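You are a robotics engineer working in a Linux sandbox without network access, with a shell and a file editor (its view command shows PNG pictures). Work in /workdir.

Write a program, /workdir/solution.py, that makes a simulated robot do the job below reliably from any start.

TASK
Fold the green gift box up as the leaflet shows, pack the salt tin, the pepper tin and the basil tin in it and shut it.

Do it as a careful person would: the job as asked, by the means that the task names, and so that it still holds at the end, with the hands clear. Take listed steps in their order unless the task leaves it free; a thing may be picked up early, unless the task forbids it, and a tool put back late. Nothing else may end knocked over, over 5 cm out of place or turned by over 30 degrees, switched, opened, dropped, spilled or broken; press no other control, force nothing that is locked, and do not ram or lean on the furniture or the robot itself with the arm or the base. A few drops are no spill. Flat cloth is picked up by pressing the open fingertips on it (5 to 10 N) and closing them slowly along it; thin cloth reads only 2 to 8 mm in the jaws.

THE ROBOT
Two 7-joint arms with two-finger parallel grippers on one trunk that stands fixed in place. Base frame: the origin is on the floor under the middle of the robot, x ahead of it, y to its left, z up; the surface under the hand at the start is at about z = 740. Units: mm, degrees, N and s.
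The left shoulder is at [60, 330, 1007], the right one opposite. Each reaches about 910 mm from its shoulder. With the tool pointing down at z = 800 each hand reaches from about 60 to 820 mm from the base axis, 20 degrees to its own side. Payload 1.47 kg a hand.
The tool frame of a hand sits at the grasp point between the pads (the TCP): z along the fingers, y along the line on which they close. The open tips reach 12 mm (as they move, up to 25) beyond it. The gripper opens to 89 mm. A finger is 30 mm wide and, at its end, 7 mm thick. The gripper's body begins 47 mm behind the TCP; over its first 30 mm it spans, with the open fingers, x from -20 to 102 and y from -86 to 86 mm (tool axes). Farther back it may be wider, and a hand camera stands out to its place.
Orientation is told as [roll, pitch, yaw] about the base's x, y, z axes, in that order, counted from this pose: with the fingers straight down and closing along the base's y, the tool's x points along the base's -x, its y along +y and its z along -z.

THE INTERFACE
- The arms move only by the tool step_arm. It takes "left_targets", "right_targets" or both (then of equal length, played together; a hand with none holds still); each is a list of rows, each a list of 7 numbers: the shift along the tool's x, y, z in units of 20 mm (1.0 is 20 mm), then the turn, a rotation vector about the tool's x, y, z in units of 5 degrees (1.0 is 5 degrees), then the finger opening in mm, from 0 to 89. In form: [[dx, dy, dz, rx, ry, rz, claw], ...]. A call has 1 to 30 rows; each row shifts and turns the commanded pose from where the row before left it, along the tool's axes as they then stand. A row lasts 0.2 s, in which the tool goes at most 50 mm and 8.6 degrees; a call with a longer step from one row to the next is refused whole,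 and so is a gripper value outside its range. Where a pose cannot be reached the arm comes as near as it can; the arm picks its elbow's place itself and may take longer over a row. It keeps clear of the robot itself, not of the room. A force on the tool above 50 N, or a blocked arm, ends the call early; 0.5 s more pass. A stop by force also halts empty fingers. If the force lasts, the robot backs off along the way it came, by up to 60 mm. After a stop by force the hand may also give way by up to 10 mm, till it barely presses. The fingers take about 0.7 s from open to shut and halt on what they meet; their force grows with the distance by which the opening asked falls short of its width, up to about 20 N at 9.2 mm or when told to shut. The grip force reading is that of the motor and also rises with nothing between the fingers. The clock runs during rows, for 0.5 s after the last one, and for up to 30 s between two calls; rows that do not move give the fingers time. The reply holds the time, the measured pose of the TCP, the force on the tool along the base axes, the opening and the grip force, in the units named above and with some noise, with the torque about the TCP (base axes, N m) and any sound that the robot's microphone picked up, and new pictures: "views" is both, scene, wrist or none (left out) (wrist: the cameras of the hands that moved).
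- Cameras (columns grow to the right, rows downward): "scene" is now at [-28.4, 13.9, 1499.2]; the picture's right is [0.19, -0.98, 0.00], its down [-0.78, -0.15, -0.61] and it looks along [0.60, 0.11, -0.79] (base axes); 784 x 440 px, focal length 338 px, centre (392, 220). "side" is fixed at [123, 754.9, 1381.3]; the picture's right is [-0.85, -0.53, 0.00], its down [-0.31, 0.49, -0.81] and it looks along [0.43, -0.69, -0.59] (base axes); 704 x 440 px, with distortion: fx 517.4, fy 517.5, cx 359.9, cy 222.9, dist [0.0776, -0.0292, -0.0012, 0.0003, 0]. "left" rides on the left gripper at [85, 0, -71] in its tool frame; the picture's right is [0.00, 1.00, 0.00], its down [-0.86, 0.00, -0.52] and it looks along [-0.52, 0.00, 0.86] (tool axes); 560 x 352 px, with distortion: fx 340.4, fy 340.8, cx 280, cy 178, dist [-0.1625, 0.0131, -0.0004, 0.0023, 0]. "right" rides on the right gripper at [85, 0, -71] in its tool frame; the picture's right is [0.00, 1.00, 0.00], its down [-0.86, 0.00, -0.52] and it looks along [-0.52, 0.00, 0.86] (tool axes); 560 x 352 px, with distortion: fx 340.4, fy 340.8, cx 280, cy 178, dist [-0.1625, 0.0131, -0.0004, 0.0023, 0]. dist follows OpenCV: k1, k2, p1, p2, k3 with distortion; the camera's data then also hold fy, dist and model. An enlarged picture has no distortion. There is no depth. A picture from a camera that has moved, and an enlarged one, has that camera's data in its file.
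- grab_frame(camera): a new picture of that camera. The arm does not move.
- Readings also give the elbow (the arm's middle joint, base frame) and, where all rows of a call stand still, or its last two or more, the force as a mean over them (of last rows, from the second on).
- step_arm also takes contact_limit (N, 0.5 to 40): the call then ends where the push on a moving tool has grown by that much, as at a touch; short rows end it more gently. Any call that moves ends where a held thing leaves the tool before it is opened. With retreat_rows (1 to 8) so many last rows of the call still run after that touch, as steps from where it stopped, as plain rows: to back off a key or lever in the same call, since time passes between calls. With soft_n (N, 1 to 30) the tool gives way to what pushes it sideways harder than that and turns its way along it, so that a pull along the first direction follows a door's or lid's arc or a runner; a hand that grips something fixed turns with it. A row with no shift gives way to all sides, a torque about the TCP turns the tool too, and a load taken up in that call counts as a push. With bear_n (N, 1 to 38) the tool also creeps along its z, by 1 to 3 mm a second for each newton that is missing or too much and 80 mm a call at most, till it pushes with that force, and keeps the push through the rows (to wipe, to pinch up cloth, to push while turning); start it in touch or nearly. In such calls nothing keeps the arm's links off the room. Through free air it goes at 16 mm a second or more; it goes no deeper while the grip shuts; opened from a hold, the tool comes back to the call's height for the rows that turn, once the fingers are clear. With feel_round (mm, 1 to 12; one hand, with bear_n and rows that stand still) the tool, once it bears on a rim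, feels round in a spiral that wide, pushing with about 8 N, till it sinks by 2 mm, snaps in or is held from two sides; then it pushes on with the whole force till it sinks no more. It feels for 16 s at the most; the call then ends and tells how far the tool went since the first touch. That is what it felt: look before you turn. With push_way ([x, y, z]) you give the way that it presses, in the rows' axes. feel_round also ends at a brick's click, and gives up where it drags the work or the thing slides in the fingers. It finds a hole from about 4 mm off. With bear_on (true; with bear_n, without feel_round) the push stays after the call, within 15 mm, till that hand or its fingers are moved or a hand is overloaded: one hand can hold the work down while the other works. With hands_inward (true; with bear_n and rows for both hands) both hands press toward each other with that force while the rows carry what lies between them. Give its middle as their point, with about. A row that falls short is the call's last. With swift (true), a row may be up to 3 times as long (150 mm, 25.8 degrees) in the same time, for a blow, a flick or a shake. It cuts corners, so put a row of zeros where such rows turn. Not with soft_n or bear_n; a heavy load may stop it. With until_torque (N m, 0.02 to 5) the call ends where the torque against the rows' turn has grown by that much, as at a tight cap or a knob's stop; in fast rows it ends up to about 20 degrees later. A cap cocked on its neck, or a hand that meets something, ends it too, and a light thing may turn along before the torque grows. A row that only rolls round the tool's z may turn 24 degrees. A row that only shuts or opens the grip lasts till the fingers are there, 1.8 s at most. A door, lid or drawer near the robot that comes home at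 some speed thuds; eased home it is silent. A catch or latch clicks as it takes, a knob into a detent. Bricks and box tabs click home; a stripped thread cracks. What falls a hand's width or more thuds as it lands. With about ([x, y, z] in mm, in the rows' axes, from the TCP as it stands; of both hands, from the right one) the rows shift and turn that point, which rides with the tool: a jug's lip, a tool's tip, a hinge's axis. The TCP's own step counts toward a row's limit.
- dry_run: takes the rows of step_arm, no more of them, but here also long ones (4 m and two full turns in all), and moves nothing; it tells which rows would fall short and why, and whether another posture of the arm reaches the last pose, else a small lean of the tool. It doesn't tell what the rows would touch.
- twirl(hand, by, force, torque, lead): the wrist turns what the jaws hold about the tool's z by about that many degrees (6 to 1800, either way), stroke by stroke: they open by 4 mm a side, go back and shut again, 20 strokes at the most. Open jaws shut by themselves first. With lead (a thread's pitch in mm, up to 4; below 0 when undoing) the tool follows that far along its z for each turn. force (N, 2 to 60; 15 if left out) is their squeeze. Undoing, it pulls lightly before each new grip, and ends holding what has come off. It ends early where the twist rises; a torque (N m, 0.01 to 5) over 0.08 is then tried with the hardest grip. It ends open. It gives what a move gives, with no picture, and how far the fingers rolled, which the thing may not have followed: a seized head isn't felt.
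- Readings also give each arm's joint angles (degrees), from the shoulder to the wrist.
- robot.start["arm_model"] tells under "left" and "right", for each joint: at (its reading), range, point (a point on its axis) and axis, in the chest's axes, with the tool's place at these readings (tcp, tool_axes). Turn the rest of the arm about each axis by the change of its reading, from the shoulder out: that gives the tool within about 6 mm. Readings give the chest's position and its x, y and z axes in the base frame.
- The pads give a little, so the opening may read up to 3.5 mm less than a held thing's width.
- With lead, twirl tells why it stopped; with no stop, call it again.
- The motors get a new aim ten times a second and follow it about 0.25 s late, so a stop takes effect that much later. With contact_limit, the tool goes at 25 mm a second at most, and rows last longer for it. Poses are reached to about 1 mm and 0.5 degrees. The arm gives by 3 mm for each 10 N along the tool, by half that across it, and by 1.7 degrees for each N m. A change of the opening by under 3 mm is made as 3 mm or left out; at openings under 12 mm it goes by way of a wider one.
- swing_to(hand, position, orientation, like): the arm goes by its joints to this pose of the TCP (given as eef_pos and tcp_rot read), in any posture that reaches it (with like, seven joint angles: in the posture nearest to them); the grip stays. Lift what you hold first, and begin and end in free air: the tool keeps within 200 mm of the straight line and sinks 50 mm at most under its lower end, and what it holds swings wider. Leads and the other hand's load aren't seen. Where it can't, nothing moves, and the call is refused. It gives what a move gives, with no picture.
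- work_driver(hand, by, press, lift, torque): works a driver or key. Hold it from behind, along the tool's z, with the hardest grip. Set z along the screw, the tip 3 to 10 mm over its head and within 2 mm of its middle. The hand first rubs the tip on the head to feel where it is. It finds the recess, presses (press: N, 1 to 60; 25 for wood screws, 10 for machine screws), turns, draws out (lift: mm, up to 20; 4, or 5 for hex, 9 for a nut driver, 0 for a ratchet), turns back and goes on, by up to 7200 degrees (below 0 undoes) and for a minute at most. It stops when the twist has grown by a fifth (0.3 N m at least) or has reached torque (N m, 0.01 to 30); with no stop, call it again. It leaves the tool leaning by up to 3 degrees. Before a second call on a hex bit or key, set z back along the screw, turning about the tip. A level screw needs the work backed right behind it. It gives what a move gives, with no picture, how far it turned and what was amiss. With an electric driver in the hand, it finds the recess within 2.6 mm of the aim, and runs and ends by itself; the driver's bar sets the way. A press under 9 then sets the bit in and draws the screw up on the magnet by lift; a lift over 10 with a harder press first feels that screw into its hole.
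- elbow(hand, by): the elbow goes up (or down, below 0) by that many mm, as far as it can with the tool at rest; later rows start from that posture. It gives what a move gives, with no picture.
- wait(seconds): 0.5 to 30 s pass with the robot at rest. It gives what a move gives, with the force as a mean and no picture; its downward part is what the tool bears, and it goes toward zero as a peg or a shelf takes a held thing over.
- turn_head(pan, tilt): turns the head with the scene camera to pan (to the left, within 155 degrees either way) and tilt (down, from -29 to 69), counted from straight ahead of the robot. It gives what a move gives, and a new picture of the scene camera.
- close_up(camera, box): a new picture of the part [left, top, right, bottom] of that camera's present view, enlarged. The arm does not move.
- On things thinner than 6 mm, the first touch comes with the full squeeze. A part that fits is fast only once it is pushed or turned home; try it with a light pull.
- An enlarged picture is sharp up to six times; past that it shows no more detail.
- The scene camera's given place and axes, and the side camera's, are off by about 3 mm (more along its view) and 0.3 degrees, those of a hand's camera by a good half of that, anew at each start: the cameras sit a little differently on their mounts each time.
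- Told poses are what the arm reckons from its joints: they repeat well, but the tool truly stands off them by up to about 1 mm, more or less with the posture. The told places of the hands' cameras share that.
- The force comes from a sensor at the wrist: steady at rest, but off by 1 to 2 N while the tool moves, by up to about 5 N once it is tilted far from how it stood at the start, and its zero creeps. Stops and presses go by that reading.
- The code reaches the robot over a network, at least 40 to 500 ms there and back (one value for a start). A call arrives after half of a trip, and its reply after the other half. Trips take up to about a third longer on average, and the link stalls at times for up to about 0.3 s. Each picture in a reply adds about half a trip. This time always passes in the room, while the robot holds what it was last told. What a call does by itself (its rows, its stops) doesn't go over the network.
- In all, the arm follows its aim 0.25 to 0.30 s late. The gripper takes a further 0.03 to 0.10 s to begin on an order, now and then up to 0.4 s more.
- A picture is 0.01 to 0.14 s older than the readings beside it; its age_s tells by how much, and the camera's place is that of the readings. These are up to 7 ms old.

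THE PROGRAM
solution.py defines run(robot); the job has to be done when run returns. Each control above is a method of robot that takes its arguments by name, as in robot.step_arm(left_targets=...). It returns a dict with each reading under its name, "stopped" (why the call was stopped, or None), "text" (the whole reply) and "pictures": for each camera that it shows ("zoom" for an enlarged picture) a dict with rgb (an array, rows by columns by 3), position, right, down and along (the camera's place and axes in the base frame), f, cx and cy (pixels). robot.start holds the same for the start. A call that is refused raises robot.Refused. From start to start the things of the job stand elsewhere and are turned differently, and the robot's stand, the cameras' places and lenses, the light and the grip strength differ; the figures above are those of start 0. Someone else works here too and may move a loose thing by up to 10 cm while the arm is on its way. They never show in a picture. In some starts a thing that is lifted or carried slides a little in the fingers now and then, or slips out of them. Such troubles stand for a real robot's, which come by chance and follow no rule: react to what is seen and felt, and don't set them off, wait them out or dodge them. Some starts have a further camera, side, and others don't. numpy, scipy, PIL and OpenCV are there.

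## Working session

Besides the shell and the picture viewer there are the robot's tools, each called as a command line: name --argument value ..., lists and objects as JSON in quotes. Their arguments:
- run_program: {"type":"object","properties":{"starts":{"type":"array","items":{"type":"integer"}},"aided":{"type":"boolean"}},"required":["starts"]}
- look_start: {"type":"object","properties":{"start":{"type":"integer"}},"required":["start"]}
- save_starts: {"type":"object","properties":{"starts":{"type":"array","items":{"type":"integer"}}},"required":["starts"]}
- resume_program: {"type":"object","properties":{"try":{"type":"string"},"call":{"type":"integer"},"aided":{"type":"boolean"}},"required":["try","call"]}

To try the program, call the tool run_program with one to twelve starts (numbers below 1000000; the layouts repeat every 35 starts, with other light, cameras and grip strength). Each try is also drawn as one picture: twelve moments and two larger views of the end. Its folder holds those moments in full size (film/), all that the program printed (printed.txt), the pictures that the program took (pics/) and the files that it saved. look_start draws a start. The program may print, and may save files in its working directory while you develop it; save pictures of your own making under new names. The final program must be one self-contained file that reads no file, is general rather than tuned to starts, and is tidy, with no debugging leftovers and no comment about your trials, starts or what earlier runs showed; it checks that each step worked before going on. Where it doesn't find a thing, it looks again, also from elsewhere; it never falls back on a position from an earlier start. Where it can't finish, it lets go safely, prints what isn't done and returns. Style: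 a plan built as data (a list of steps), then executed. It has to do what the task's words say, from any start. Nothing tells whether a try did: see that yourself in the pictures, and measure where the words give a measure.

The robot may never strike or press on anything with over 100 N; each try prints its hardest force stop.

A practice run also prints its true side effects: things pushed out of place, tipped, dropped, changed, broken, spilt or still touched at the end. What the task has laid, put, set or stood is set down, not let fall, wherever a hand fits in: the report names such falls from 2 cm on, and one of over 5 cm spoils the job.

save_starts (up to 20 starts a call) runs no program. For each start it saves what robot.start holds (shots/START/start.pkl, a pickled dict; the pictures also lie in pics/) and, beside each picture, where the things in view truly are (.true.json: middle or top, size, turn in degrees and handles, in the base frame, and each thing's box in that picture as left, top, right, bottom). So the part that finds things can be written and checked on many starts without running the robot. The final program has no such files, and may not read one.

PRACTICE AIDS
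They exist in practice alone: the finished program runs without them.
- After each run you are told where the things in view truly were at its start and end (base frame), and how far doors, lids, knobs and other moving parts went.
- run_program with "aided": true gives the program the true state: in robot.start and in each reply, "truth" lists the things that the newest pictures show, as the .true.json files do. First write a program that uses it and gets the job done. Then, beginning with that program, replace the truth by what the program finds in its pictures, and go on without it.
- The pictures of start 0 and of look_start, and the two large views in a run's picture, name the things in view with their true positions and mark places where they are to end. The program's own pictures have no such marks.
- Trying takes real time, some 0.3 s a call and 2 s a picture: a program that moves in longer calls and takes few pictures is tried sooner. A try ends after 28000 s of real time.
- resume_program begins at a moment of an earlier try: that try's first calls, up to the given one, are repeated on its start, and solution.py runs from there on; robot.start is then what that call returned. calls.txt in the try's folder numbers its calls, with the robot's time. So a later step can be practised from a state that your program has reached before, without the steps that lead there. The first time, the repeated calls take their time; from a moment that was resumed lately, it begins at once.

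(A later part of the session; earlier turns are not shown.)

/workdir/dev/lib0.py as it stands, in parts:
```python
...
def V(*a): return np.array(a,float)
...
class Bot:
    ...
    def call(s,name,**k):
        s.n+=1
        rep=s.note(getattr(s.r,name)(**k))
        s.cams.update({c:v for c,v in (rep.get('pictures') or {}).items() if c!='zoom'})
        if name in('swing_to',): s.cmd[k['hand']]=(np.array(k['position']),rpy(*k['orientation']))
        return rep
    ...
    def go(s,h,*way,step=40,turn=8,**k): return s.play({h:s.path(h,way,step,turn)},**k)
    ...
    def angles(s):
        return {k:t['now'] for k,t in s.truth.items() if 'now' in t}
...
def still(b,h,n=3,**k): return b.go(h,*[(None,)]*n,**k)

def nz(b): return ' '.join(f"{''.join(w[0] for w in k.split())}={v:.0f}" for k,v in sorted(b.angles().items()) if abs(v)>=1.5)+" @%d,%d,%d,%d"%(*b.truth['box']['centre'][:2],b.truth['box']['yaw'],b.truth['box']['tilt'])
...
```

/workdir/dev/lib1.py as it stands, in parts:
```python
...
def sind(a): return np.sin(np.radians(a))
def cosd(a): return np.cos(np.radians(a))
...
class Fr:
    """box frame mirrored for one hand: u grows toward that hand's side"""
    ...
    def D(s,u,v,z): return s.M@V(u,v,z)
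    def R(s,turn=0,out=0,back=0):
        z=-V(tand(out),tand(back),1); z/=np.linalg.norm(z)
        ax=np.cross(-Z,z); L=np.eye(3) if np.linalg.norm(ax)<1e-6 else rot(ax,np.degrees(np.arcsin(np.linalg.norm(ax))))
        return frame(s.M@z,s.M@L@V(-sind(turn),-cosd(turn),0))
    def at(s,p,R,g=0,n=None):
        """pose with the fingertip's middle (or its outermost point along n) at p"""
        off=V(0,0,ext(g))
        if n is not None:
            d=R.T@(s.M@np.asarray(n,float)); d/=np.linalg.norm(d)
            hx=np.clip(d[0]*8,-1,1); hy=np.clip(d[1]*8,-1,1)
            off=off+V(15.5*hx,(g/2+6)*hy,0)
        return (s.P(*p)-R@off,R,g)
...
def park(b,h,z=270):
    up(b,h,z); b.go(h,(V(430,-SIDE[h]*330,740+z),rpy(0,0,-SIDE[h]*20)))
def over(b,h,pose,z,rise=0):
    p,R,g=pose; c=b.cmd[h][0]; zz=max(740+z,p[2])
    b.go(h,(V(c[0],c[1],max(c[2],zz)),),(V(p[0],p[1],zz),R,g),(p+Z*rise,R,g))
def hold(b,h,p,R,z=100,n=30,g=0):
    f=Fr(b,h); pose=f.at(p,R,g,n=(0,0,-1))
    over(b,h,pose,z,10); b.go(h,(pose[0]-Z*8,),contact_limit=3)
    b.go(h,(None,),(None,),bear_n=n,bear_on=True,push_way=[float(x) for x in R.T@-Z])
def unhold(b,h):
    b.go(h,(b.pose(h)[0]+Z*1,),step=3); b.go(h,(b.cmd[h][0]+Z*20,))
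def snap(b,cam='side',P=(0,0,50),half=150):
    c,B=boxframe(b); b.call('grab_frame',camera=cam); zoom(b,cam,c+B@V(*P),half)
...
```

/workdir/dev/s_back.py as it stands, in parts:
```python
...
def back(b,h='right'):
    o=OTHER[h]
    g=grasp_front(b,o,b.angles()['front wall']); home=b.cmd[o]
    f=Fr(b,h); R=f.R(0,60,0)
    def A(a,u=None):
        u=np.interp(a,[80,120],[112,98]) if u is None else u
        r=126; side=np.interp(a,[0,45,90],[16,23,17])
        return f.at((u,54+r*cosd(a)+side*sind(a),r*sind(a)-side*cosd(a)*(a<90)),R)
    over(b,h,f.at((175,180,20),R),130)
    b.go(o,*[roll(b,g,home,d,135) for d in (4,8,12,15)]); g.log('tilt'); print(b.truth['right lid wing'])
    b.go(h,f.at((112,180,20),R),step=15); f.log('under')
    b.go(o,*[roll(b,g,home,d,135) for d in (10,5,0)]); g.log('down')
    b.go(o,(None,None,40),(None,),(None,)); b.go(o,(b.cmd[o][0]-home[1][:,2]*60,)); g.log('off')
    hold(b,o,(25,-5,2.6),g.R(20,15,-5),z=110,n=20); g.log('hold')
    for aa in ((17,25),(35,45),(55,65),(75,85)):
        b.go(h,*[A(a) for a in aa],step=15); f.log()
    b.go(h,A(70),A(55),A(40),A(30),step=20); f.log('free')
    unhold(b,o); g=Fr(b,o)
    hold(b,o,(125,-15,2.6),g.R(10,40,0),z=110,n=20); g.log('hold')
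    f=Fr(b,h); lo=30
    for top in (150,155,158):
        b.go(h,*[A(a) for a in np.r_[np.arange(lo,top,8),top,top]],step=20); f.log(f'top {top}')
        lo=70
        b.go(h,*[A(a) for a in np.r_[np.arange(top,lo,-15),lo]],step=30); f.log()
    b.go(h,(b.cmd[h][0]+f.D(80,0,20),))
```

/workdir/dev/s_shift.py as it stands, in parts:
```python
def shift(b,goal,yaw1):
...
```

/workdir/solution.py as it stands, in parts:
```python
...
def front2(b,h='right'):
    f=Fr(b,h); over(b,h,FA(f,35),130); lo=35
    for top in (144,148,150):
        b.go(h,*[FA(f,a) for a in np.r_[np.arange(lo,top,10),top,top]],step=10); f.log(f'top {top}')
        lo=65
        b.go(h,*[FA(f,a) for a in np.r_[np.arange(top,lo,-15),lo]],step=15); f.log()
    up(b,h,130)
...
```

```bash
cd /workdir; sed -i 's/u=np.interp(a,\[80,120\],\[112,98\]) if u is None else u/u=93/; s/f.at((112,180,20),R)/f.at((93,180,20),R)/; s/; print(b.truth\[.right lid wing.\])//' dev/s_back.py
python3 - <<'E'
s=open('/workdir/dev/s_back.py').read()
s=s.replace("    b.go(h,A(70),A(55)","    assert b.angles()['back wall']>40\n    b.go(h,A(70),A(55)")
open('/workdir/dev/s_back.py','w').write(s)
E
cat > dev/e10.py <<'E'
def run(robot):
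    b=Bot(robot); b.call('grab_frame',camera='scene')
    back(b)
    front2(b)
    snap(b,P=(0,0,100),half=200)
E
cat dev/lib0.py dev/lib1.py dev/s_*.py dev/e10.py > solution.py; sed -n 28,36p runs/025_start2/calls.txt
```

```text
28 46.9 s step_arm
29 48.8 s step_arm
30 50.2 s step_arm
31 52.9 s step_arm
32 54.4 s step_arm
33 55.3 s step_arm
34 58.2 s step_arm
35 59.5 s step_arm
36 60.6 s step_arm
```

resume_program --try "025_start2" --call 33 --aided true

```text
start 2: the program crashed; ended at 87 s after 18 calls; force stops 0; side effects: gift box is still touched; picture: runs/026_start2/film.png
truly, at the start (base frame, mm): green gift box middle [588.0, 30.0, 741.0], turned -173.0 degrees; salt tin middle [536.0, 240.0, 749.0], turned -74.0 degrees; green gift box inside top [589.0, 26.0, 743.0], turned -173.0 degrees; pepper tin middle [542.0, -304.0, 749.0], turned 0.0 degrees; basil tin middle [553.0, -385.0, 749.0], turned 28.0 degrees; green gift box right lid wing middle [509.0, -151.0, 741.0], turned to 0.0 degrees (shut 90.0, open 0.0); green gift box right front ear middle [470.0, 100.0, 741.0], turned to -0.0 degrees (shut 90.0, open 0.0); green gift box right back ear middle [490.0, -67.0, 741.0], turned to 0.0 degrees (shut 90.0, open 0.0); green gift box right outer wall middle [469.0, 15.0, 741.0], turned to -0.0 degrees (shut 90.0, open 0.0); green gift box right wall top middle [434.0, 11.0, 741.0], turned to 0.0 degrees (shut 90.0, open 0.0); green gift box front wall middle [578.0, 114.0, 741.0], turned to 0.0 degrees (shut 90.0, open 0.0); green gift box right inner wall middle [400.0, 7.0, 741.0], turned to 0.0 degrees (shut 90.0, open 0.0); green gift box lid middle [609.0, -139.0, 741.0], turned to -0.0 degrees (shut 90.0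, open 0.0); green gift box tuck flap middle [619.0, -218.0, 741.0], turned to -0.0 degrees (shut 90.0, open 0.0); green gift box back wall middle [599.0, -55.0, 741.0], turned to -0.0 degrees (shut 90.0, open 0.0); green gift box left front ear middle [686.0, 126.0, 741.0], turned to -0.0 degrees (shut 90.0, open 0.0)
truly, at the end (base frame, mm): green gift box middle [518.0, 7.0, 741.0], turned -87.0 degrees; salt tin middle [481.0, 260.0, 749.0], turned -145.0 degrees; green gift box inside top [522.0, 7.0, 743.0], turned -87.0 degrees; pepper tin middle [542.0, -304.0, 749.0], turned 0.0 degrees; basil tin middle [553.0, -385.0, 749.0], turned 28.0 degrees; green gift box front wall middle [447.0, 3.0, 767.0], turned to 56.4 degrees (shut 90.0, open 0.0); green gift box back wall middle [604.0, 12.0, 742.0], turned to 1.0 degrees (shut 90.0, open 0.0); green gift box left outer wall middle [512.0, 127.0, 742.0], turned to 0.6 degrees (shut 90.0, open 0.0); green gift box left front ear middle [441.0, 111.0, 766.0], turned to -0.4 degrees (shut 90.0, open 0.0); green gift box left back ear middle [596.0, 120.0, 743.0], turned to 1.3 degrees (shut 90.0, open 0.0); green gift box left wall top middle [510.0, 161.0, 742.0], turned to 1.0 degrees (shut 90.0, open 0.0); green gift box right back ear middle [609.0, -97.0, 742.0], turned to 0.1 degrees (shut 90.0, open 0.0); green gift box right outer wall middle [525.0, -113.0, 742.0], turned to 0.4 degrees (shut 90.0, open 0.0); green gift box right wall top middle [527.0, -148.0, 742.0], turned to -0.0 degrees (shut 90.0, open 0.0); green gift box right lid wing middle [693.0, -82.0, 753.0], turned to 24.1 degrees (shut 90.0, open 0.0); green gift box right inner wall middle [529.0, -182.0, 742.0], turned to -0.0 degrees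 (shut 90.0, open 0.0)
truly, parts that move: green gift box right lid wing turns from 90 (shut) to 0 (open) degrees: 0 at the start, 0 to 30.6 on the way, 24.1 at the end; green gift box right front ear turns from 90 (shut) to 0 (open) degrees: -0 at the start, -0 to -0 on the way, 0 at the end; green gift box right back ear turns from 90 (shut) to 0 (open) degrees: 0 at the start, 0 to 0.1 on the way, 0.1 at the end; green gift box right outer wall turns from 90 (shut) to 0 (open) degrees: -0 at the start, -0 to 0.5 on the way, 0.4 at the end; green gift box right wall top turns from 90 (shut) to 0 (open) degrees: 0 at the start, 0 to 0 on the way, -0 at the end; green gift box front wall turns from 90 (shut) to 0 (open) degrees: 0 at the start, 0 to 114.5 on the way, 56.4 at the end; green gift box right inner wall turns from 90 (shut) to 0 (open) degrees: 0 at the start, 0 to 0 on the way, -0 at the end; green gift box lid turns from 90 (shut) to 0 (open) degrees: -0 at the start, -0 to 6.3 on the way, 0 at the end
[5] grasp l tip=[44, -62, 37] F=[0.5, 2.0, 5.1] g=3 o=0|fw=69 @517,0,-90,0
[7] tilt l tip=[58, -63, 59] F=[-1.6, -0.2, 4.3] g=3 o=1|fw=70 liw=3 low=3 lwt=8 @515,7,-90,14
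[8] under r tip=[93, 181, 21] F=[0.7, -0.6, 0.0] g=0 o=5|fw=70 liw=3 low=3 lwt=8 @516,7,-90,14
[9] down l tip=[44, -64, 37] F=[2.1, -0.9, 8.3] g=3 o=3|bw=2 fw=80 low=2 rlw=6 @516,3,-88,11
[11] off l tip=[46, -86, 90] F=[-0.3, 0.2, 0.4] g=40 o=1|bw=2 fw=56 rlw=3 @518,5,-88,10
[14] hold l tip=[23, 3, 3] F=[2.1, -1.7, 8.9] g=0 o=2|bw=11 fw=56 l=5 rlw=21 @518,7,-87,0
[15]  r tip=[94, 177, 36] F=[1.4, 0.8, -1.3] g=0 o=21|bw=13 fw=56 l=6 rlw=31 @518,7,-87,0
[16]  r tip=[93, 159, 74] F=[0.5, -0.1, -0.2] g=0 o=20|fw=56 rlw=24 @518,7,-87,0
[17]  r tip=[94, 125, 106] F=[0.5, -0.3, -0.1] g=0 o=20|fw=56 rlw=24 @518,7,-87,0
[18]  r tip=[94, 82, 124] F=[0.4, -0.3, 0.0] g=0 o=20|fw=56 rlw=24 @518,7,-87,0
Traceback (most recent call last):
  File "solution.py", line 278, in run
    back(b)
    ~~~~^^^
  File "solution.py", line 188, in back
    assert b.angles()['back wall']>40
           ^^^^^^^^^^^^^^^^^^^^^^^^^^
AssertionError
```

```bash
cd /workdir; cat > dev/e12.py <<'E'
def lift3(b,f,R,edge,n,hinge,pre,angles,key):
    h=f.h; n=V(*n); edge=V(*edge)
    T=lambda p: f.at(p,R,0,n=n)
    over(b,h,T(edge-n*8),110,10); still(b,h,2); F0=f.F()
    b.go(h,(T(edge-n*8-Z*8)[0],),contact_limit=2)
    z0=(b.cmd[h][0]-T(edge)[0])[2]-1.5
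    b.go(h,(T(edge-n*3+Z*z0)[0],)); 
    for s in np.arange(0,16,1.5):
        b.go(h,(T(edge+n*s+Z*z0)[0],))
        F=f.F()-F0
        if -F@n-.3*F[2]>pre: break
    o=[f'{key} z0={z0:.1f} s={s} F={np.round(F,1)}']
    hp,out=V(*hinge[0]),V(*hinge[1]); r=(edge-hp)@out
    for a in angles:
        d=-out*cosd(a)-Z*sind(a); m=n+out*(-(n@out))+d*(-(n@out))
        b.go(h,T(edge+m*s+out*r*(cosd(a)-1)+Z*(z0+1.2+r*sind(a))),step=20)
        fa=-(f.F()-F0)@m; o.append(f"{b.angles().get(key,-1):.0f}/{fa:.0f}")
        s+=np.clip((pre-fa)/2,-.5,2.5)
    print(*o,nz(b))
    b.go(h,(b.cmd[h][0]-f.D(*n)*40+Z*5,),step=20); print('   rest',nz(b))
def run(robot):
    b=Bot(robot); shift(b,V(510,0,740),-90); park(b,'right',150)
    g=Fr(b,'left'); hold(b,'left',(15,20,2.6),g.R(90,20,25),n=28); f=Fr(b,'right')
    lift3(b,f,f.R(90,0,9),(28,-116.5,0),(0,1,0),((0,-54,0),(0,-1,0)),11,(3,9,16,24,32,40,48),'front wall')
    park(b,'right',150); unhold(b,'left')
    g=Fr(b,'left'); hold(b,'left',(25,-5,2.6),g.R(20,15,-12),z=120,n=24); f=Fr(b,'right')
    lift3(b,f,f.R(110,-3.5,-9.5),(107,204.2,0),(-.337,-.941,0),((0,54,0),(0,1,0)),7,(3,9,15,21,27,33,40,47),'back wall')
    f=Fr(b,'right')
    lift3(b,f,f.R(0,-9,0),(219.5,0,0),(-1,0,0),((88.3,0,0),(1,0,0)),6,(3,9,15,21,27,33,40,47),'right outer wall')
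    park(b,'right',150); unhold(b,'left')
E
sed -i 's/        print(z,b.force(.left.),b.force(.right.))//' dev/s_shift.py
cat dev/lib0.py dev/lib1.py dev/s_*.py dev/e12.py > solution.py
```

```text
(no output)
```

run_program --starts '[6,14,18]' --aided true

```text
start 6: the program ran to its end; ended at 113 s after 80 calls; force stops 0; side effects: none; picture: runs/027_start6/film.png
truly, at the start (base frame, mm): green gift box middle [543.0, -40.0, 741.0], turned -63.0 degrees; salt tin middle [520.0, 290.0, 749.0], turned -26.0 degrees; green gift box inside top [547.0, -38.0, 743.0], turned -63.0 degrees; pepper tin middle [519.0, -369.0, 749.0], turned 157.0 degrees; basil tin middle [774.0, -264.0, 749.0], turned -160.0 degrees; green gift box left inner wall middle [458.0, 129.0, 741.0], turned to 0.0 degrees (shut 90.0, open 0.0); green gift box left wall top middle [474.0, 99.0, 741.0], turned to 0.0 degrees (shut 90.0, open 0.0); green gift box left outer wall middle [489.0, 68.0, 741.0], turned to -0.0 degrees (shut 90.0, open 0.0); green gift box right inner wall middle [628.0, -209.0, 741.0], turned to 0.0 degrees (shut 90.0, open 0.0); green gift box right front ear middle [517.0, -175.0, 741.0], turned to -0.0 degrees (shut 90.0, open 0.0); green gift box right wall top middle [613.0, -178.0, 741.0], turned to 0.0 degrees (shut 90.0, open 0.0); green gift box left front ear middle [419.0, 20.0, 741.0], turned to -0.0 degrees (shut 90.0, open 0.0); green gift box right outer wall middle [597.0, -147.0, 741.0], turned to -0.0 degrees (shut 90.0, open 0.0); green gift box left back ear middle [570.0, 95.0, 741.0], turned to 0.0 degrees (shut 90.0, open 0.0); green gift box right back ear middle [667.0, -99.0, 741.0], turned to 0.0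 degrees (shut 90.0, open 0.0); green gift box front wall middle [467.0, -78.0, 741.0], turned to 0.0 degrees (shut 90.0, open 0.0)
truly, at the end (base frame, mm): green gift box middle [528.0, 0.0, 742.0], turned -87.0 degrees; salt tin middle [520.0, 290.0, 749.0], turned -26.0 degrees; green gift box inside top [532.0, 0.0, 743.0], turned -87.0 degrees; pepper tin middle [519.0, -369.0, 749.0], turned 157.0 degrees; basil tin middle [774.0, -264.0, 749.0], turned -160.0 degrees; green gift box left outer wall middle [521.0, 119.0, 742.0], turned to 0.0 degrees (shut 90.0, open 0.0); green gift box back wall middle [613.0, 4.0, 744.0], turned to 4.4 degrees (shut 90.0, open 0.0); green gift box front wall middle [443.0, -5.0, 742.0], turned to 0.1 degrees (shut 90.0, open 0.0); green gift box left back ear middle [605.0, 113.0, 744.0], turned to 0.1 degrees (shut 90.0, open 0.0); green gift box left front ear middle [437.0, 103.0, 742.0], turned to 0.0 degrees (shut 90.0, open 0.0); green gift box left wall top middle [519.0, 154.0, 742.0], turned to -0.0 degrees (shut 90.0, open 0.0); green gift box right outer wall middle [535.0, -120.0, 742.0], turned to 0.2 degrees (shut 90.0, open 0.0); green gift box left inner wall middle [517.0, 188.0, 742.0], turned to -0.0 degrees (shut 90.0, open 0.0); green gift box right back ear middle [618.0, -104.0, 744.0], turned to 0.0 degrees (shut 90.0, open 0.0); green gift box right front ear middle [450.0, -114.0, 742.0], turned to 0.0 degrees (shut 90.0, open 0.0); green gift box lid middle [696.0, 9.0, 756.0], turned to 6.8 degrees (shut 90.0, open 0.0)
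truly, parts that move: green gift box left inner wall turns from 90 (shut) to 0 (open) degrees: 0 at the start, 0 to 0 on the way, -0 at the end; green gift box left wall top turns from 90 (shut) to 0 (open) degrees: 0 at the start, 0 to 0 on the way, -0 at the end; green gift box left outer wall turns from 90 (shut) to 0 (open) degrees: -0 at the start, -0 to -0 on the way, 0 at the end; green gift box right inner wall turns from 90 (shut) to 0 (open) degrees: 0 at the start, -1.6 to 14.8 on the way, -1.6 at the end; green gift box right front ear turns from 90 (shut) to 0 (open) degrees: -0 at the start, -0 to -0 on the way, 0 at the end; green gift box right wall top turns from 90 (shut) to 0 (open) degrees: 0 at the start, 0 to 17.8 on the way, 3.8 at the end; green gift box left front ear turns from 90 (shut) to 0 (open) degrees: -0 at the start, -0 to -0 on the way, 0 at the end; green gift box right outer wall turns from 90 (shut) to 0 (open) degrees: -0 at the start, -0 to 9.7 on the way, 0.2 at the end
 @517,1,-88,0
front wall z0=-2.7 s=13.5 F=[  2.6 -14.7  10.2] 0/9 4/9 9/10 14/11 0/-0 0/-0 0/-0  @528,0,-86,0
   rest  @528,0,-86,0
back wall z0=-5.6 s=4.5 F=[0.5 8.  1.1] 2/7 5/6 8/7 12/6 16/6 21/6 22/6 4/1 bw=4 l=7 @529,-2,-87,0
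   rest bw=4 l=7 @529,-2,-87,0
right outer wall z0=-3.1 s=6.0 F=[ 8.6 -0.9  5.7] 0/7 1/5 4/5 7/4 10/4 0/-0 0/-0 0/-0 bw=4 l=7 riw=-2 rwt=4 @529,-2,-87,0
   rest bw=4 l=7 riw=-2 rwt=4 @529,-2,-87,0

start 14: the program ran to its end; ended at 88 s after 69 calls; force stops 0; side effects: none; picture: runs/027_start14/film.png
truly, at the start (base frame, mm): green gift box middle [569.0, 35.0, 741.0], turned -99.0 degrees; salt tin middle [443.0, 321.0, 749.0], turned 96.0 degrees; green gift box inside top [573.0, 34.0, 743.0], turned -99.0 degrees; pepper tin middle [631.0, -245.0, 749.0], turned 132.0 degrees; basil tin middle [789.0, -235.0, 749.0], turned -109.0 degrees; green gift box left front ear middle [504.0, 156.0, 741.0], turned to -0.0 degrees (shut 90.0, open 0.0); green gift box left wall top middle [594.0, 188.0, 741.0], turned to 0.0 degrees (shut 90.0, open 0.0); green gift box left inner wall middle [600.0, 222.0, 741.0], turned to 0.0 degrees (shut 90.0, open 0.0); green gift box left outer wall middle [589.0, 153.0, 741.0], turned to -0.0 degrees (shut 90.0, open 0.0); green gift box front wall middle [485.0, 49.0, 741.0], turned to 0.0 degrees (shut 90.0, open 0.0); green gift box left back ear middle [670.0, 129.0, 741.0], turned to 0.0 degrees (shut 90.0, open 0.0); green gift box right inner wall middle [539.0, -152.0, 741.0], turned to 0.0 degrees (shut 90.0, open 0.0); green gift box right front ear middle [469.0, -59.0, 741.0], turned to -0.0 degrees (shut 90.0, open 0.0); green gift box right wall top middle [545.0, -118.0, 741.0], turned to 0.0 degrees (shut 90.0, open 0.0); green gift box back wall middle [654.0, 21.0, 741.0], turned to -0.0 degrees (shut 90.0, open 0.0); green gift box right outer wall middle [550.0, -83.0, 741.0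], turned to -0.0 degrees (shut 90.0, open 0.0)
truly, at the end (base frame, mm): green gift box middle [515.0, -2.0, 748.0], turned -92.0 degrees; salt tin middle [443.0, 321.0, 749.0], turned 96.0 degrees; green gift box inside top [519.0, -2.0, 749.0], turned -92.0 degrees; pepper tin middle [631.0, -245.0, 749.0], turned 132.0 degrees; basil tin middle [789.0, -235.0, 749.0], turned -109.0 degrees; green gift box left outer wall middle [519.0, 118.0, 748.0], turned to 0.0 degrees (shut 90.0, open 0.0); green gift box front wall middle [430.0, 1.0, 757.0], turned to 0.0 degrees (shut 90.0, open 0.0); green gift box back wall middle [600.0, -5.0, 742.0], turned to 7.4 degrees (shut 90.0, open 0.0); green gift box left front ear middle [435.0, 110.0, 757.0], turned to 0.0 degrees (shut 90.0, open 0.0); green gift box left back ear middle [603.0, 104.0, 742.0], turned to 0.0 degrees (shut 90.0, open 0.0); green gift box left wall top middle [521.0, 153.0, 748.0], turned to 0.0 degrees (shut 90.0, open 0.0); green gift box right outer wall middle [511.0, -122.0, 748.0], turned to 0.2 degrees (shut 90.0, open 0.0); green gift box left inner wall middle [522.0, 187.0, 748.0], turned to 0.0 degrees (shut 90.0, open 0.0); green gift box right front ear middle [428.0, -107.0, 757.0], turned to 0.0 degrees (shut 90.0, open 0.0); green gift box right back ear middle [595.0, -113.0, 742.0], turned to 0.0 degrees (shut 90.0, open 0.0); green gift box lid middle [684.0, -8.0, 746.0], turned to 2.9 degrees (shut 90.0, open 0.0)
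truly, parts that move: green gift box left front ear turns from 90 (shut) to 0 (open) degrees: -0 at the start, -0 to -0 on the way, 0 at the end; green gift box left wall top turns from 90 (shut) to 0 (open) degrees: 0 at the start, 0 to 0 on the way, 0 at the end; green gift box left inner wall turns from 90 (shut) to 0 (open) degrees: 0 at the start, 0 to 0 on the way, 0 at the end; green gift box left outer wall turns from 90 (shut) to 0 (open) degrees: -0 at the start, -0 to -0 on the way, 0 at the end; green gift box front wall turns from 90 (shut) to 0 (open) degrees: 0 at the start, 0 to 0 on the way, 0 at the end; green gift box left back ear turns from 90 (shut) to 0 (open) degrees: 0 at the start, 0 to 0 on the way, 0 at the end; green gift box right inner wall turns from 90 (shut) to 0 (open) degrees: 0 at the start, -1.6 to 14.9 on the way, -1.6 at the end; green gift box right front ear turns from 90 (shut) to 0 (open) degrees: -0 at the start, -0 to -0 on the way, 0 at the end
 @514,-1,-92,0
front wall z0=-8.3 s=0.0 F=[  3.7 -18.8  11.7] 0/15 0/11 0/-0 0/0 0/0 0/0 0/1  @515,-1,-92,0
   rest  @515,-1,-92,0
back wall z0=-2.4 s=3.0 F=[1.6 8.  0.6] 2/8 5/7 9/5 13/6 17/5 22/6 28/7 32/6 bw=32 l=20 rlw=11 @516,-2,-92,0
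   rest bw=7 l=20 @516,-2,-92,0
right outer wall z0=-2.0 s=4.5 F=[8.9 0.5 5.3] 0/7 0/6 4/5 7/3 10/4 0/-0 0/-0 0/-0 bw=7 l=20 riw=-2 rwt=3 @516,-2,-92,0
   rest bw=7 l=20 riw=-2 rwt=3 @516,-2,-92,0

start 18: the program ran to its end; ended at 122 s after 80 calls; force stops 0; side effects: none; picture: runs/027_start18/film.png
truly, at the start (base frame, mm): green gift box middle [473.0, -99.0, 741.0], turned -79.0 degrees; salt tin middle [448.0, 224.0, 749.0], turned 63.0 degrees; green gift box inside top [477.0, -98.0, 743.0], turned -79.0 degrees; pepper tin middle [523.0, -402.0, 749.0], turned -147.0 degrees; basil tin middle [676.0, -296.0, 749.0], turned 156.0 degrees; green gift box left inner wall middle [438.0, 87.0, 741.0], turned to 0.0 degrees (shut 90.0, open 0.0); green gift box left wall top middle [444.0, 53.0, 741.0], turned to 0.0 degrees (shut 90.0, open 0.0); green gift box left outer wall middle [451.0, 19.0, 741.0], turned to -0.0 degrees (shut 90.0, open 0.0); green gift box left back ear middle [536.0, 24.0, 741.0], turned to 0.0 degrees (shut 90.0, open 0.0); green gift box right inner wall middle [508.0, -285.0, 741.0], turned to 0.0 degrees (shut 90.0, open 0.0); green gift box left front ear middle [370.0, -8.0, 741.0], turned to -0.0 degrees (shut 90.0, open 0.0); green gift box right wall top middle [502.0, -251.0, 741.0], turned to 0.0 degrees (shut 90.0, open 0.0); green gift box right front ear middle [410.0, -221.0, 741.0], turned to -0.0 degrees (shut 90.0, open 0.0); green gift box right outer wall middle [495.0, -217.0, 741.0], turned to -0.0 degrees (shut 90.0, open 0.0); green gift box left lid wing middle [621.0, 31.0, 741.0], turned to 0.0 degrees (shut 90.0, open 0.0); green gift box back wall middle [557.0, -83.0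, 741.0], turned to -0.0 degrees (shut 90.0, open 0.0)
truly, at the end (base frame, mm): green gift box middle [521.0, -1.0, 742.0], turned -90.0 degrees; salt tin middle [452.0, 256.0, 749.0], turned 81.0 degrees; green gift box inside top [525.0, -1.0, 743.0], turned -90.0 degrees; pepper tin middle [523.0, -402.0, 749.0], turned -147.0 degrees; basil tin middle [676.0, -296.0, 749.0], turned 156.0 degrees; green gift box left outer wall middle [520.0, 119.0, 742.0], turned to 0.0 degrees (shut 90.0, open 0.0); green gift box back wall middle [606.0, -1.0, 746.0], turned to 8.1 degrees (shut 90.0, open 0.0); green gift box front wall middle [436.0, -2.0, 743.0], turned to 3.2 degrees (shut 90.0, open 0.0); green gift box left back ear middle [604.0, 108.0, 746.0], turned to 0.0 degrees (shut 90.0, open 0.0); green gift box left front ear middle [436.0, 107.0, 743.0], turned to 0.0 degrees (shut 90.0, open 0.0); green gift box left wall top middle [520.0, 153.0, 742.0], turned to -0.0 degrees (shut 90.0, open 0.0); green gift box right outer wall middle [522.0, -121.0, 742.0], turned to 0.1 degrees (shut 90.0, open 0.0); green gift box left inner wall middle [519.0, 188.0, 742.0], turned to -0.0 degrees (shut 90.0, open 0.0); green gift box right back ear middle [605.0, -110.0, 746.0], turned to 0.0 degrees (shut 90.0, open 0.0); green gift box right front ear middle [437.0, -111.0, 743.0], turned to 0.0 degrees (shut 90.0, open 0.0); green gift box lid middle [689.0, 0.0, 761.0], turned to 3.3 degrees (shut 90.0, open 0.0)
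truly, parts that move: green gift box left inner wall turns from 90 (shut) to 0 (open) degrees: 0 at the start, 0 to 0 on the way, -0 at the end; green gift box left wall top turns from 90 (shut) to 0 (open) degrees: 0 at the start, 0 to 0 on the way, -0 at the end; green gift box left outer wall turns from 90 (shut) to 0 (open) degrees: -0 at the start, -0 to -0 on the way, 0 at the end; green gift box left back ear turns from 90 (shut) to 0 (open) degrees: 0 at the start, 0 to 0 on the way, 0 at the end; green gift box right inner wall turns from 90 (shut) to 0 (open) degrees: 0 at the start, -1.6 to 14.7 on the way, -1.6 at the end; green gift box left front ear turns from 90 (shut) to 0 (open) degrees: -0 at the start, -0 to -0 on the way, 0 at the end; green gift box right wall top turns from 90 (shut) to 0 (open) degrees: 0 at the start, 0 to 18.9 on the way, 3.6 at the end; green gift box right front ear turns from 90 (shut) to 0 (open) degrees: -0 at the start, -0 to -0 on the way, 0 at the end
 @509,-2,-91,0
front wall z0=-2.3 s=15.0 F=[  2.1 -16.4  10.8] -0/11 3/9 8/10 13/9 18/12 3/-0 3/-0 fw=3 @522,-3,-89,0
   rest fw=3 @522,-3,-89,0
back wall z0=-2.5 s=3.0 F=[0.6 8.2 0.9] 2/7 5/6 9/7 12/7 16/5 21/7 27/6 32/6 bw=32 fw=3 l=20 rlw=9 @522,-3,-89,0
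   rest bw=8 fw=3 l=20 @522,-3,-89,0
right outer wall z0=-1.9 s=6.0 F=[ 9.1 -1.6  6.7] 0/7 0/5 2/5 6/4 9/3 0/-1 0/-0 0/-1 bw=8 fw=3 l=20 riw=-2 rwt=4 @522,-3,-89,0
   rest bw=8 fw=3 l=20 riw=-2 rwt=4 @522,-3,-89,0
```

```bash
cd /workdir; ls; ls dev runs; cat dev/lib0.py dev/lib1.py
```

```text
dev
pics
runs
shots
solution.py
start0
dev:
e1.py
e10.py
e11.py
e12.py
e2.py
e3.py
e4.py
e5.py
e6.py
e7.py
e8.py
e9.py
kin.py
lib0.py
lib1.py
mont.py
s_back.py
s_ears.py
s_front.py
s_shift.py
t1.py
t2.py
util.py

runs:
002_start0
003_start9
004_start9
005_start9
006_start9
007_start9
008_start2
009_start2
010_start2
011_start2
012_start2
013_start2
014_start2
015_start2
016_start2
017_start2
018_start2
019_start2
020_start2
021_start2
022_start2
023_start2
024_start2
025_start2
026_start2
027_start14
027_start18
027_start6
import numpy as np, time, pickle
from scipy.spatial.transform import Rotation as Rot
R0=np.diag([-1.,1.,-1.])
def rpy(r,p,y): return Rot.from_euler('xyz',[r,p,y],degrees=True).as_matrix()@R0
def to_rpy(R): return Rot.from_matrix(R@R0.T).as_euler('xyz',degrees=True)
def rot(axis,deg):
    a=np.asarray(axis,float); return Rot.from_rotvec(a/np.linalg.norm(a)*np.radians(deg)).as_matrix()
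def V(*a): return np.array(a,float)
X,Y,Z=np.eye(3)
class Bot:
    def __init__(s,robot):
        s.r=robot; s.last=dict(robot.start); s.gap={h:float(np.clip(robot.start[h+'_finger_gap'],0,89)) for h in('left','right')}
        s.truth={}; s.note(robot.start); s.n=0; s.cmd={h:s.pose(h) for h in ('left','right')}; s.cams=dict(robot.start.get('pictures') or {})
    def note(s,rep):
        s.last.update(rep)
        for t in (rep.get('truth') or []): s.truth[t['name'].replace('green gift box ','').replace('green gift box','box')]=t
        return rep
    def call(s,name,**k):
        s.n+=1
        rep=s.note(getattr(s.r,name)(**k))
        s.cams.update({c:v for c,v in (rep.get('pictures') or {}).items() if c!='zoom'})
        if name in('swing_to',): s.cmd[k['hand']]=(np.array(k['position']),rpy(*k['orientation']))
        return rep
    def sync(s,h):
        p,R=s.pose(h); f=R.T@s.force(h)
        s.cmd[h]=(p-R@(f*V(.15,.15,.3)),R)
    def pose(s,h): return np.array(s.last[h+'_eef_pos'],float), rpy(*s.last[h+'_tcp_rot'])
    def force(s,h): return np.array(s.last[h+'_wrist_force'],float)
    def rows(s,start,poses):
        p,R=start; out=[]
        for q,Q,g in poses:
            out.append([*(R.T@(q-p)/20),*(np.degrees(Rot.from_matrix(R.T@Q).as_rotvec())/5),float(g)]); p,R=q,Q
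        return [[float(v) for v in r] for r in out]
    def line(s,a,b,step=40,turn=8,n=None):
        (p,R,g),(q,Q,g2)=a,b
        rv=Rot.from_matrix(R.T@Q).as_rotvec()
        n=n or max(1,int(np.ceil(max(np.linalg.norm(q-p)/step,np.degrees(np.linalg.norm(rv))/turn))))
        return [(p+(q-p)*i/n,R@Rot.from_rotvec(rv*i/n).as_matrix(),g2) for i in range(1,n+1)]
    def path(s,h,way,step=40,turn=8):
        cur=(*s.cmd[h],s.gap[h]); out=[]
        for w in way:
            w=(cur[0] if w[0] is None else np.array(w[0],float), cur[1] if len(w)<2 or w[1] is None else w[1], cur[2] if len(w)<3 or w[2] is None else w[2])
            out+=s.line(cur,w,step,turn); cur=w
        return out
    def play(s,paths,**k):
        n=max(len(p) for p in paths.values())
        paths={h:p+[p[-1]]*(n-len(p)) for h,p in paths.items()}
        for i in range(0,n,30):
            args={h+'_targets':s.rows(s.cmd[h],p[i:i+30]) for h,p in paths.items()}
            kk=dict(k)
            if i+30<n: kk.pop('views',None)
            rep=s.call('step_arm',**args,**kk)
            for h,p in paths.items(): s.gap[h]=p[i:i+30][-1][2]
            for h,p in paths.items(): s.cmd[h]=p[i:i+30][-1][:2]
            short=[l for l in rep['text'].split('\n') if 'out of reach' in l or 'short' in l]
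            if rep['stopped'] or short or 'bear_n' in k or 'soft_n' in k:
                for h in paths: s.sync(h)
            if short: print('   SHORT',[l[:10]+l[l.find('(row'):] for l in short]); s.shorts=getattr(s,'shorts',0)+1
            if getattr(s,'shorts',0)>3: raise RuntimeError('short')
            if rep['stopped'] and 'as much as was asked' not in rep['stopped']: raise RuntimeError(rep['stopped'])
            for l in rep['text'].split('\n'):
                if 'sound' in l or 'click' in l or 'heard' in l: print('   ',l)
            if rep['stopped'] or short: break
        return rep
    def go(s,h,*way,step=40,turn=8,**k): return s.play({h:s.path(h,way,step,turn)},**k)
    def show(s,h,tag=''):
        L=s.last; print(f"[{s.n}] t={L['time_s']} {tag} {h} p={L[h+'_eef_pos']} r={L[h+'_tcp_rot']} F={L[h+'_wrist_force']} gap={L[h+'_finger_gap']} gf={L[h+'_gripper_force']} q={L[h+'_joint angles']}")
    def angles(s):
        return {k:t['now'] for k,t in s.truth.items() if 'now' in t}
def project(cam,P):
    d=np.asarray(P,float)-cam['position']
    x,y,z=d@cam['right'],d@cam['down'],d@cam['along']; x,y=x/z,y/z
    k1,k2,p1,p2,k3=cam['dist'] if 'dist' in cam else (0,0,0,0,0)
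    r2=x*x+y*y; f=1+k1*r2+k2*r2**2+k3*r2**3
    return np.stack([cam['f']*(x*f+2*p1*x*y+p2*(r2+2*x*x))+cam['cx'],cam.get('fy',cam['f'])*(y*f+p1*(r2+2*y*y)+2*p2*x*y)+cam['cy']],-1)
def zoom(b,camera,P,half):
    if camera not in b.cams: b.call('grab_frame',camera=camera)
    cam=b.cams[camera]
    u,v=project(cam,P); H,W=cam['rgb'].shape[:2]; r=half*cam['f']/np.linalg.norm(np.asarray(P)-cam['position'])
    box=[max(0,u-r*W/H),max(0,v-r),min(W,u+r*W/H),min(H,v+r)]
    return b.call('close_up',camera=camera,box=[int(x) for x in box])['pictures']['zoom']
def ext(g): return float(np.interp(g,[0,10,20,40,60,75,89],[24.6,25.2,25.3,24.2,21.3,17.6,12.3]))
def frame(z,x):
    z=np.asarray(z,float)/np.linalg.norm(z); x=np.asarray(x,float); x=x-z*(x@z); x/=np.linalg.norm(x); return np.c_[x,np.cross(z,x),z]
def boxframe(b):
    t=b.truth['box']; return V(t['centre'][0],t['centre'][1],740),rot(Z,t['yaw'])
def tcp(point,R,g=0,dx=0,dy=0): return np.asarray(point,float)-R@V(dx,dy,ext(g))
def ang(b): return ' '.join(f"{''.join(w[0] for w in k.split())}={v:.0f}" for k,v in sorted(b.angles().items()))+f" box={b.truth['box']['centre']},{b.truth['box']['yaw']},{b.truth['box']['tilt']}"
def swing(b,h,p,R,like=None):
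    k={} if like is None else {'like':[float(x) for x in like]}
    return b.call('swing_to',hand=h,position=[float(x) for x in p],orientation=to_rpy(R).tolist(),**k)
def still(b,h,n=3,**k): return b.go(h,*[(None,)]*n,**k)

def nz(b): return ' '.join(f"{''.join(w[0] for w in k.split())}={v:.0f}" for k,v in sorted(b.angles().items()) if abs(v)>=1.5)+" @%d,%d,%d,%d"%(*b.truth['box']['centre'][:2],b.truth['box']['yaw'],b.truth['box']['tilt'])
def rep1(b,h,c,B,tag=''):
    p,R=b.pose(h); t=(p+R@V(0,0,ext(b.gap[h]))-c)@B
    print(f"[{b.n}] {tag} tip={np.round(t,1).tolist()} err={np.round((p-b.cmd[h][0])@B,1).tolist()} F={np.round(b.force(h)@B,1).tolist()} g={b.last[h+'_finger_gap']} | {nz(b)}")
SIDE={'left':-1,'right':1}; OTHER={'left':'right','right':'left'}
def both(b,wl,wr,step=40,turn=8,**k):
    return b.play({'left':b.path('left',wl,step,turn),'right':b.path('right',wr,step,turn)},**k)
def sind(a): return np.sin(np.radians(a))
def cosd(a): return np.cos(np.radians(a))
def tand(a): return np.tan(np.radians(a))
class Fr:
    """box frame mirrored for one hand: u grows toward that hand's side"""
    def __init__(s,b,h,cB=None):
        s.b=b; s.h=h; s.c,s.B=cB or boxframe(b); s.M=s.B@np.diag([SIDE[h],1,1])
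    def P(s,u,v,z): return s.c+s.M@V(u,v,z)
    def D(s,u,v,z): return s.M@V(u,v,z)
    def R(s,turn=0,out=0,back=0):
        z=-V(tand(out),tand(back),1); z/=np.linalg.norm(z)
        ax=np.cross(-Z,z); L=np.eye(3) if np.linalg.norm(ax)<1e-6 else rot(ax,np.degrees(np.arcsin(np.linalg.norm(ax))))
        return frame(s.M@z,s.M@L@V(-sind(turn),-cosd(turn),0))
    def at(s,p,R,g=0,n=None):
        """pose with the fingertip's middle (or its outermost point along n) at p"""
        off=V(0,0,ext(g))
        if n is not None:
            d=R.T@(s.M@np.asarray(n,float)); d/=np.linalg.norm(d)
            hx=np.clip(d[0]*8,-1,1); hy=np.clip(d[1]*8,-1,1)
            off=off+V(15.5*hx,(g/2+6)*hy,0)
        return (s.P(*p)-R@off,R,g)
    def tip(s):
        p,R=s.b.pose(s.h); return np.linalg.inv(s.M)@(p+R@V(0,0,ext(s.b.gap[s.h]))-s.c)
    def F(s): return np.linalg.inv(s.M)@s.b.force(s.h)
    def log(s,tag=''):
        print(f"[{s.b.n}] {tag} {s.h[0]} tip={np.round(s.tip()).astype(int).tolist()} F={np.round(s.F(),1).tolist()} g={s.b.last[s.h+'_finger_gap']:.0f} o={np.linalg.norm(s.b.force(OTHER[s.h])):.0f}|{nz(s.b)}")
def up(b,h,z,g=None):
    p,R=b.cmd[h]
    if p[2]<740+z: b.go(h,(V(p[0],p[1],740+z),R,g))
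def park(b,h,z=270):
    up(b,h,z); b.go(h,(V(430,-SIDE[h]*330,740+z),rpy(0,0,-SIDE[h]*20)))
def over(b,h,pose,z,rise=0):
    p,R,g=pose; c=b.cmd[h][0]; zz=max(740+z,p[2])
    b.go(h,(V(c[0],c[1],max(c[2],zz)),),(V(p[0],p[1],zz),R,g),(p+Z*rise,R,g))
def hold(b,h,p,R,z=100,n=30,g=0):
    f=Fr(b,h); pose=f.at(p,R,g,n=(0,0,-1))
    over(b,h,pose,z,10); b.go(h,(pose[0]-Z*8,),contact_limit=3)
    b.go(h,(None,),(None,),bear_n=n,bear_on=True,push_way=[float(x) for x in R.T@-Z])
def unhold(b,h):
    b.go(h,(b.pose(h)[0]+Z*1,),step=3); b.go(h,(b.cmd[h][0]+Z*20,))
def snap(b,cam='side',P=(0,0,50),half=150):
    c,B=boxframe(b); b.call('grab_frame',camera=cam); zoom(b,cam,c+B@V(*P),half)
def lift2(b,f,Rf,edge,n,hinge,pre,angles,travel=14,verbose=True):
    h=f.h; n=V(*n); edge=V(*edge)
    T=lambda p,a=0: f.at(p,Rf(a),0,n=n)
    over(b,h,T(edge-n*8),90,10); still(b,h,2); F0=f.F()
    b.go(h,(T(edge-n*8-Z*8)[0],),contact_limit=2)
    z0=(b.cmd[h][0]-T(edge)[0])[2]-1.5
    b.go(h,(T(edge-n*3+Z*z0)[0],)); 
    for s in np.arange(0,travel,1.5):
        b.go(h,(T(edge+n*s+Z*z0)[0],))
        F=f.F()-F0
        if -F@n-.5*F[2]>pre: break
    f.log(f'pre {s} {np.round(F0,1)}')
    hp,out=V(*hinge[0]),V(*hinge[1]); r=(edge-hp)@out
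    for a in angles:
        d=-out*cosd(a)-Z*sind(a); m=n+out*(-(n@out))+d*(-(n@out))
        b.go(h,T(edge+m*s+out*r*(cosd(a)-1)+Z*(z0+1.2+r*sind(a)),a),step=20)
        fa=-(f.F()-F0)@m
        if verbose: f.log(f'a{a} s{s:.1f} fa{fa:.1f}')
        s+=np.clip((pre-fa)/2,-1,2)
```

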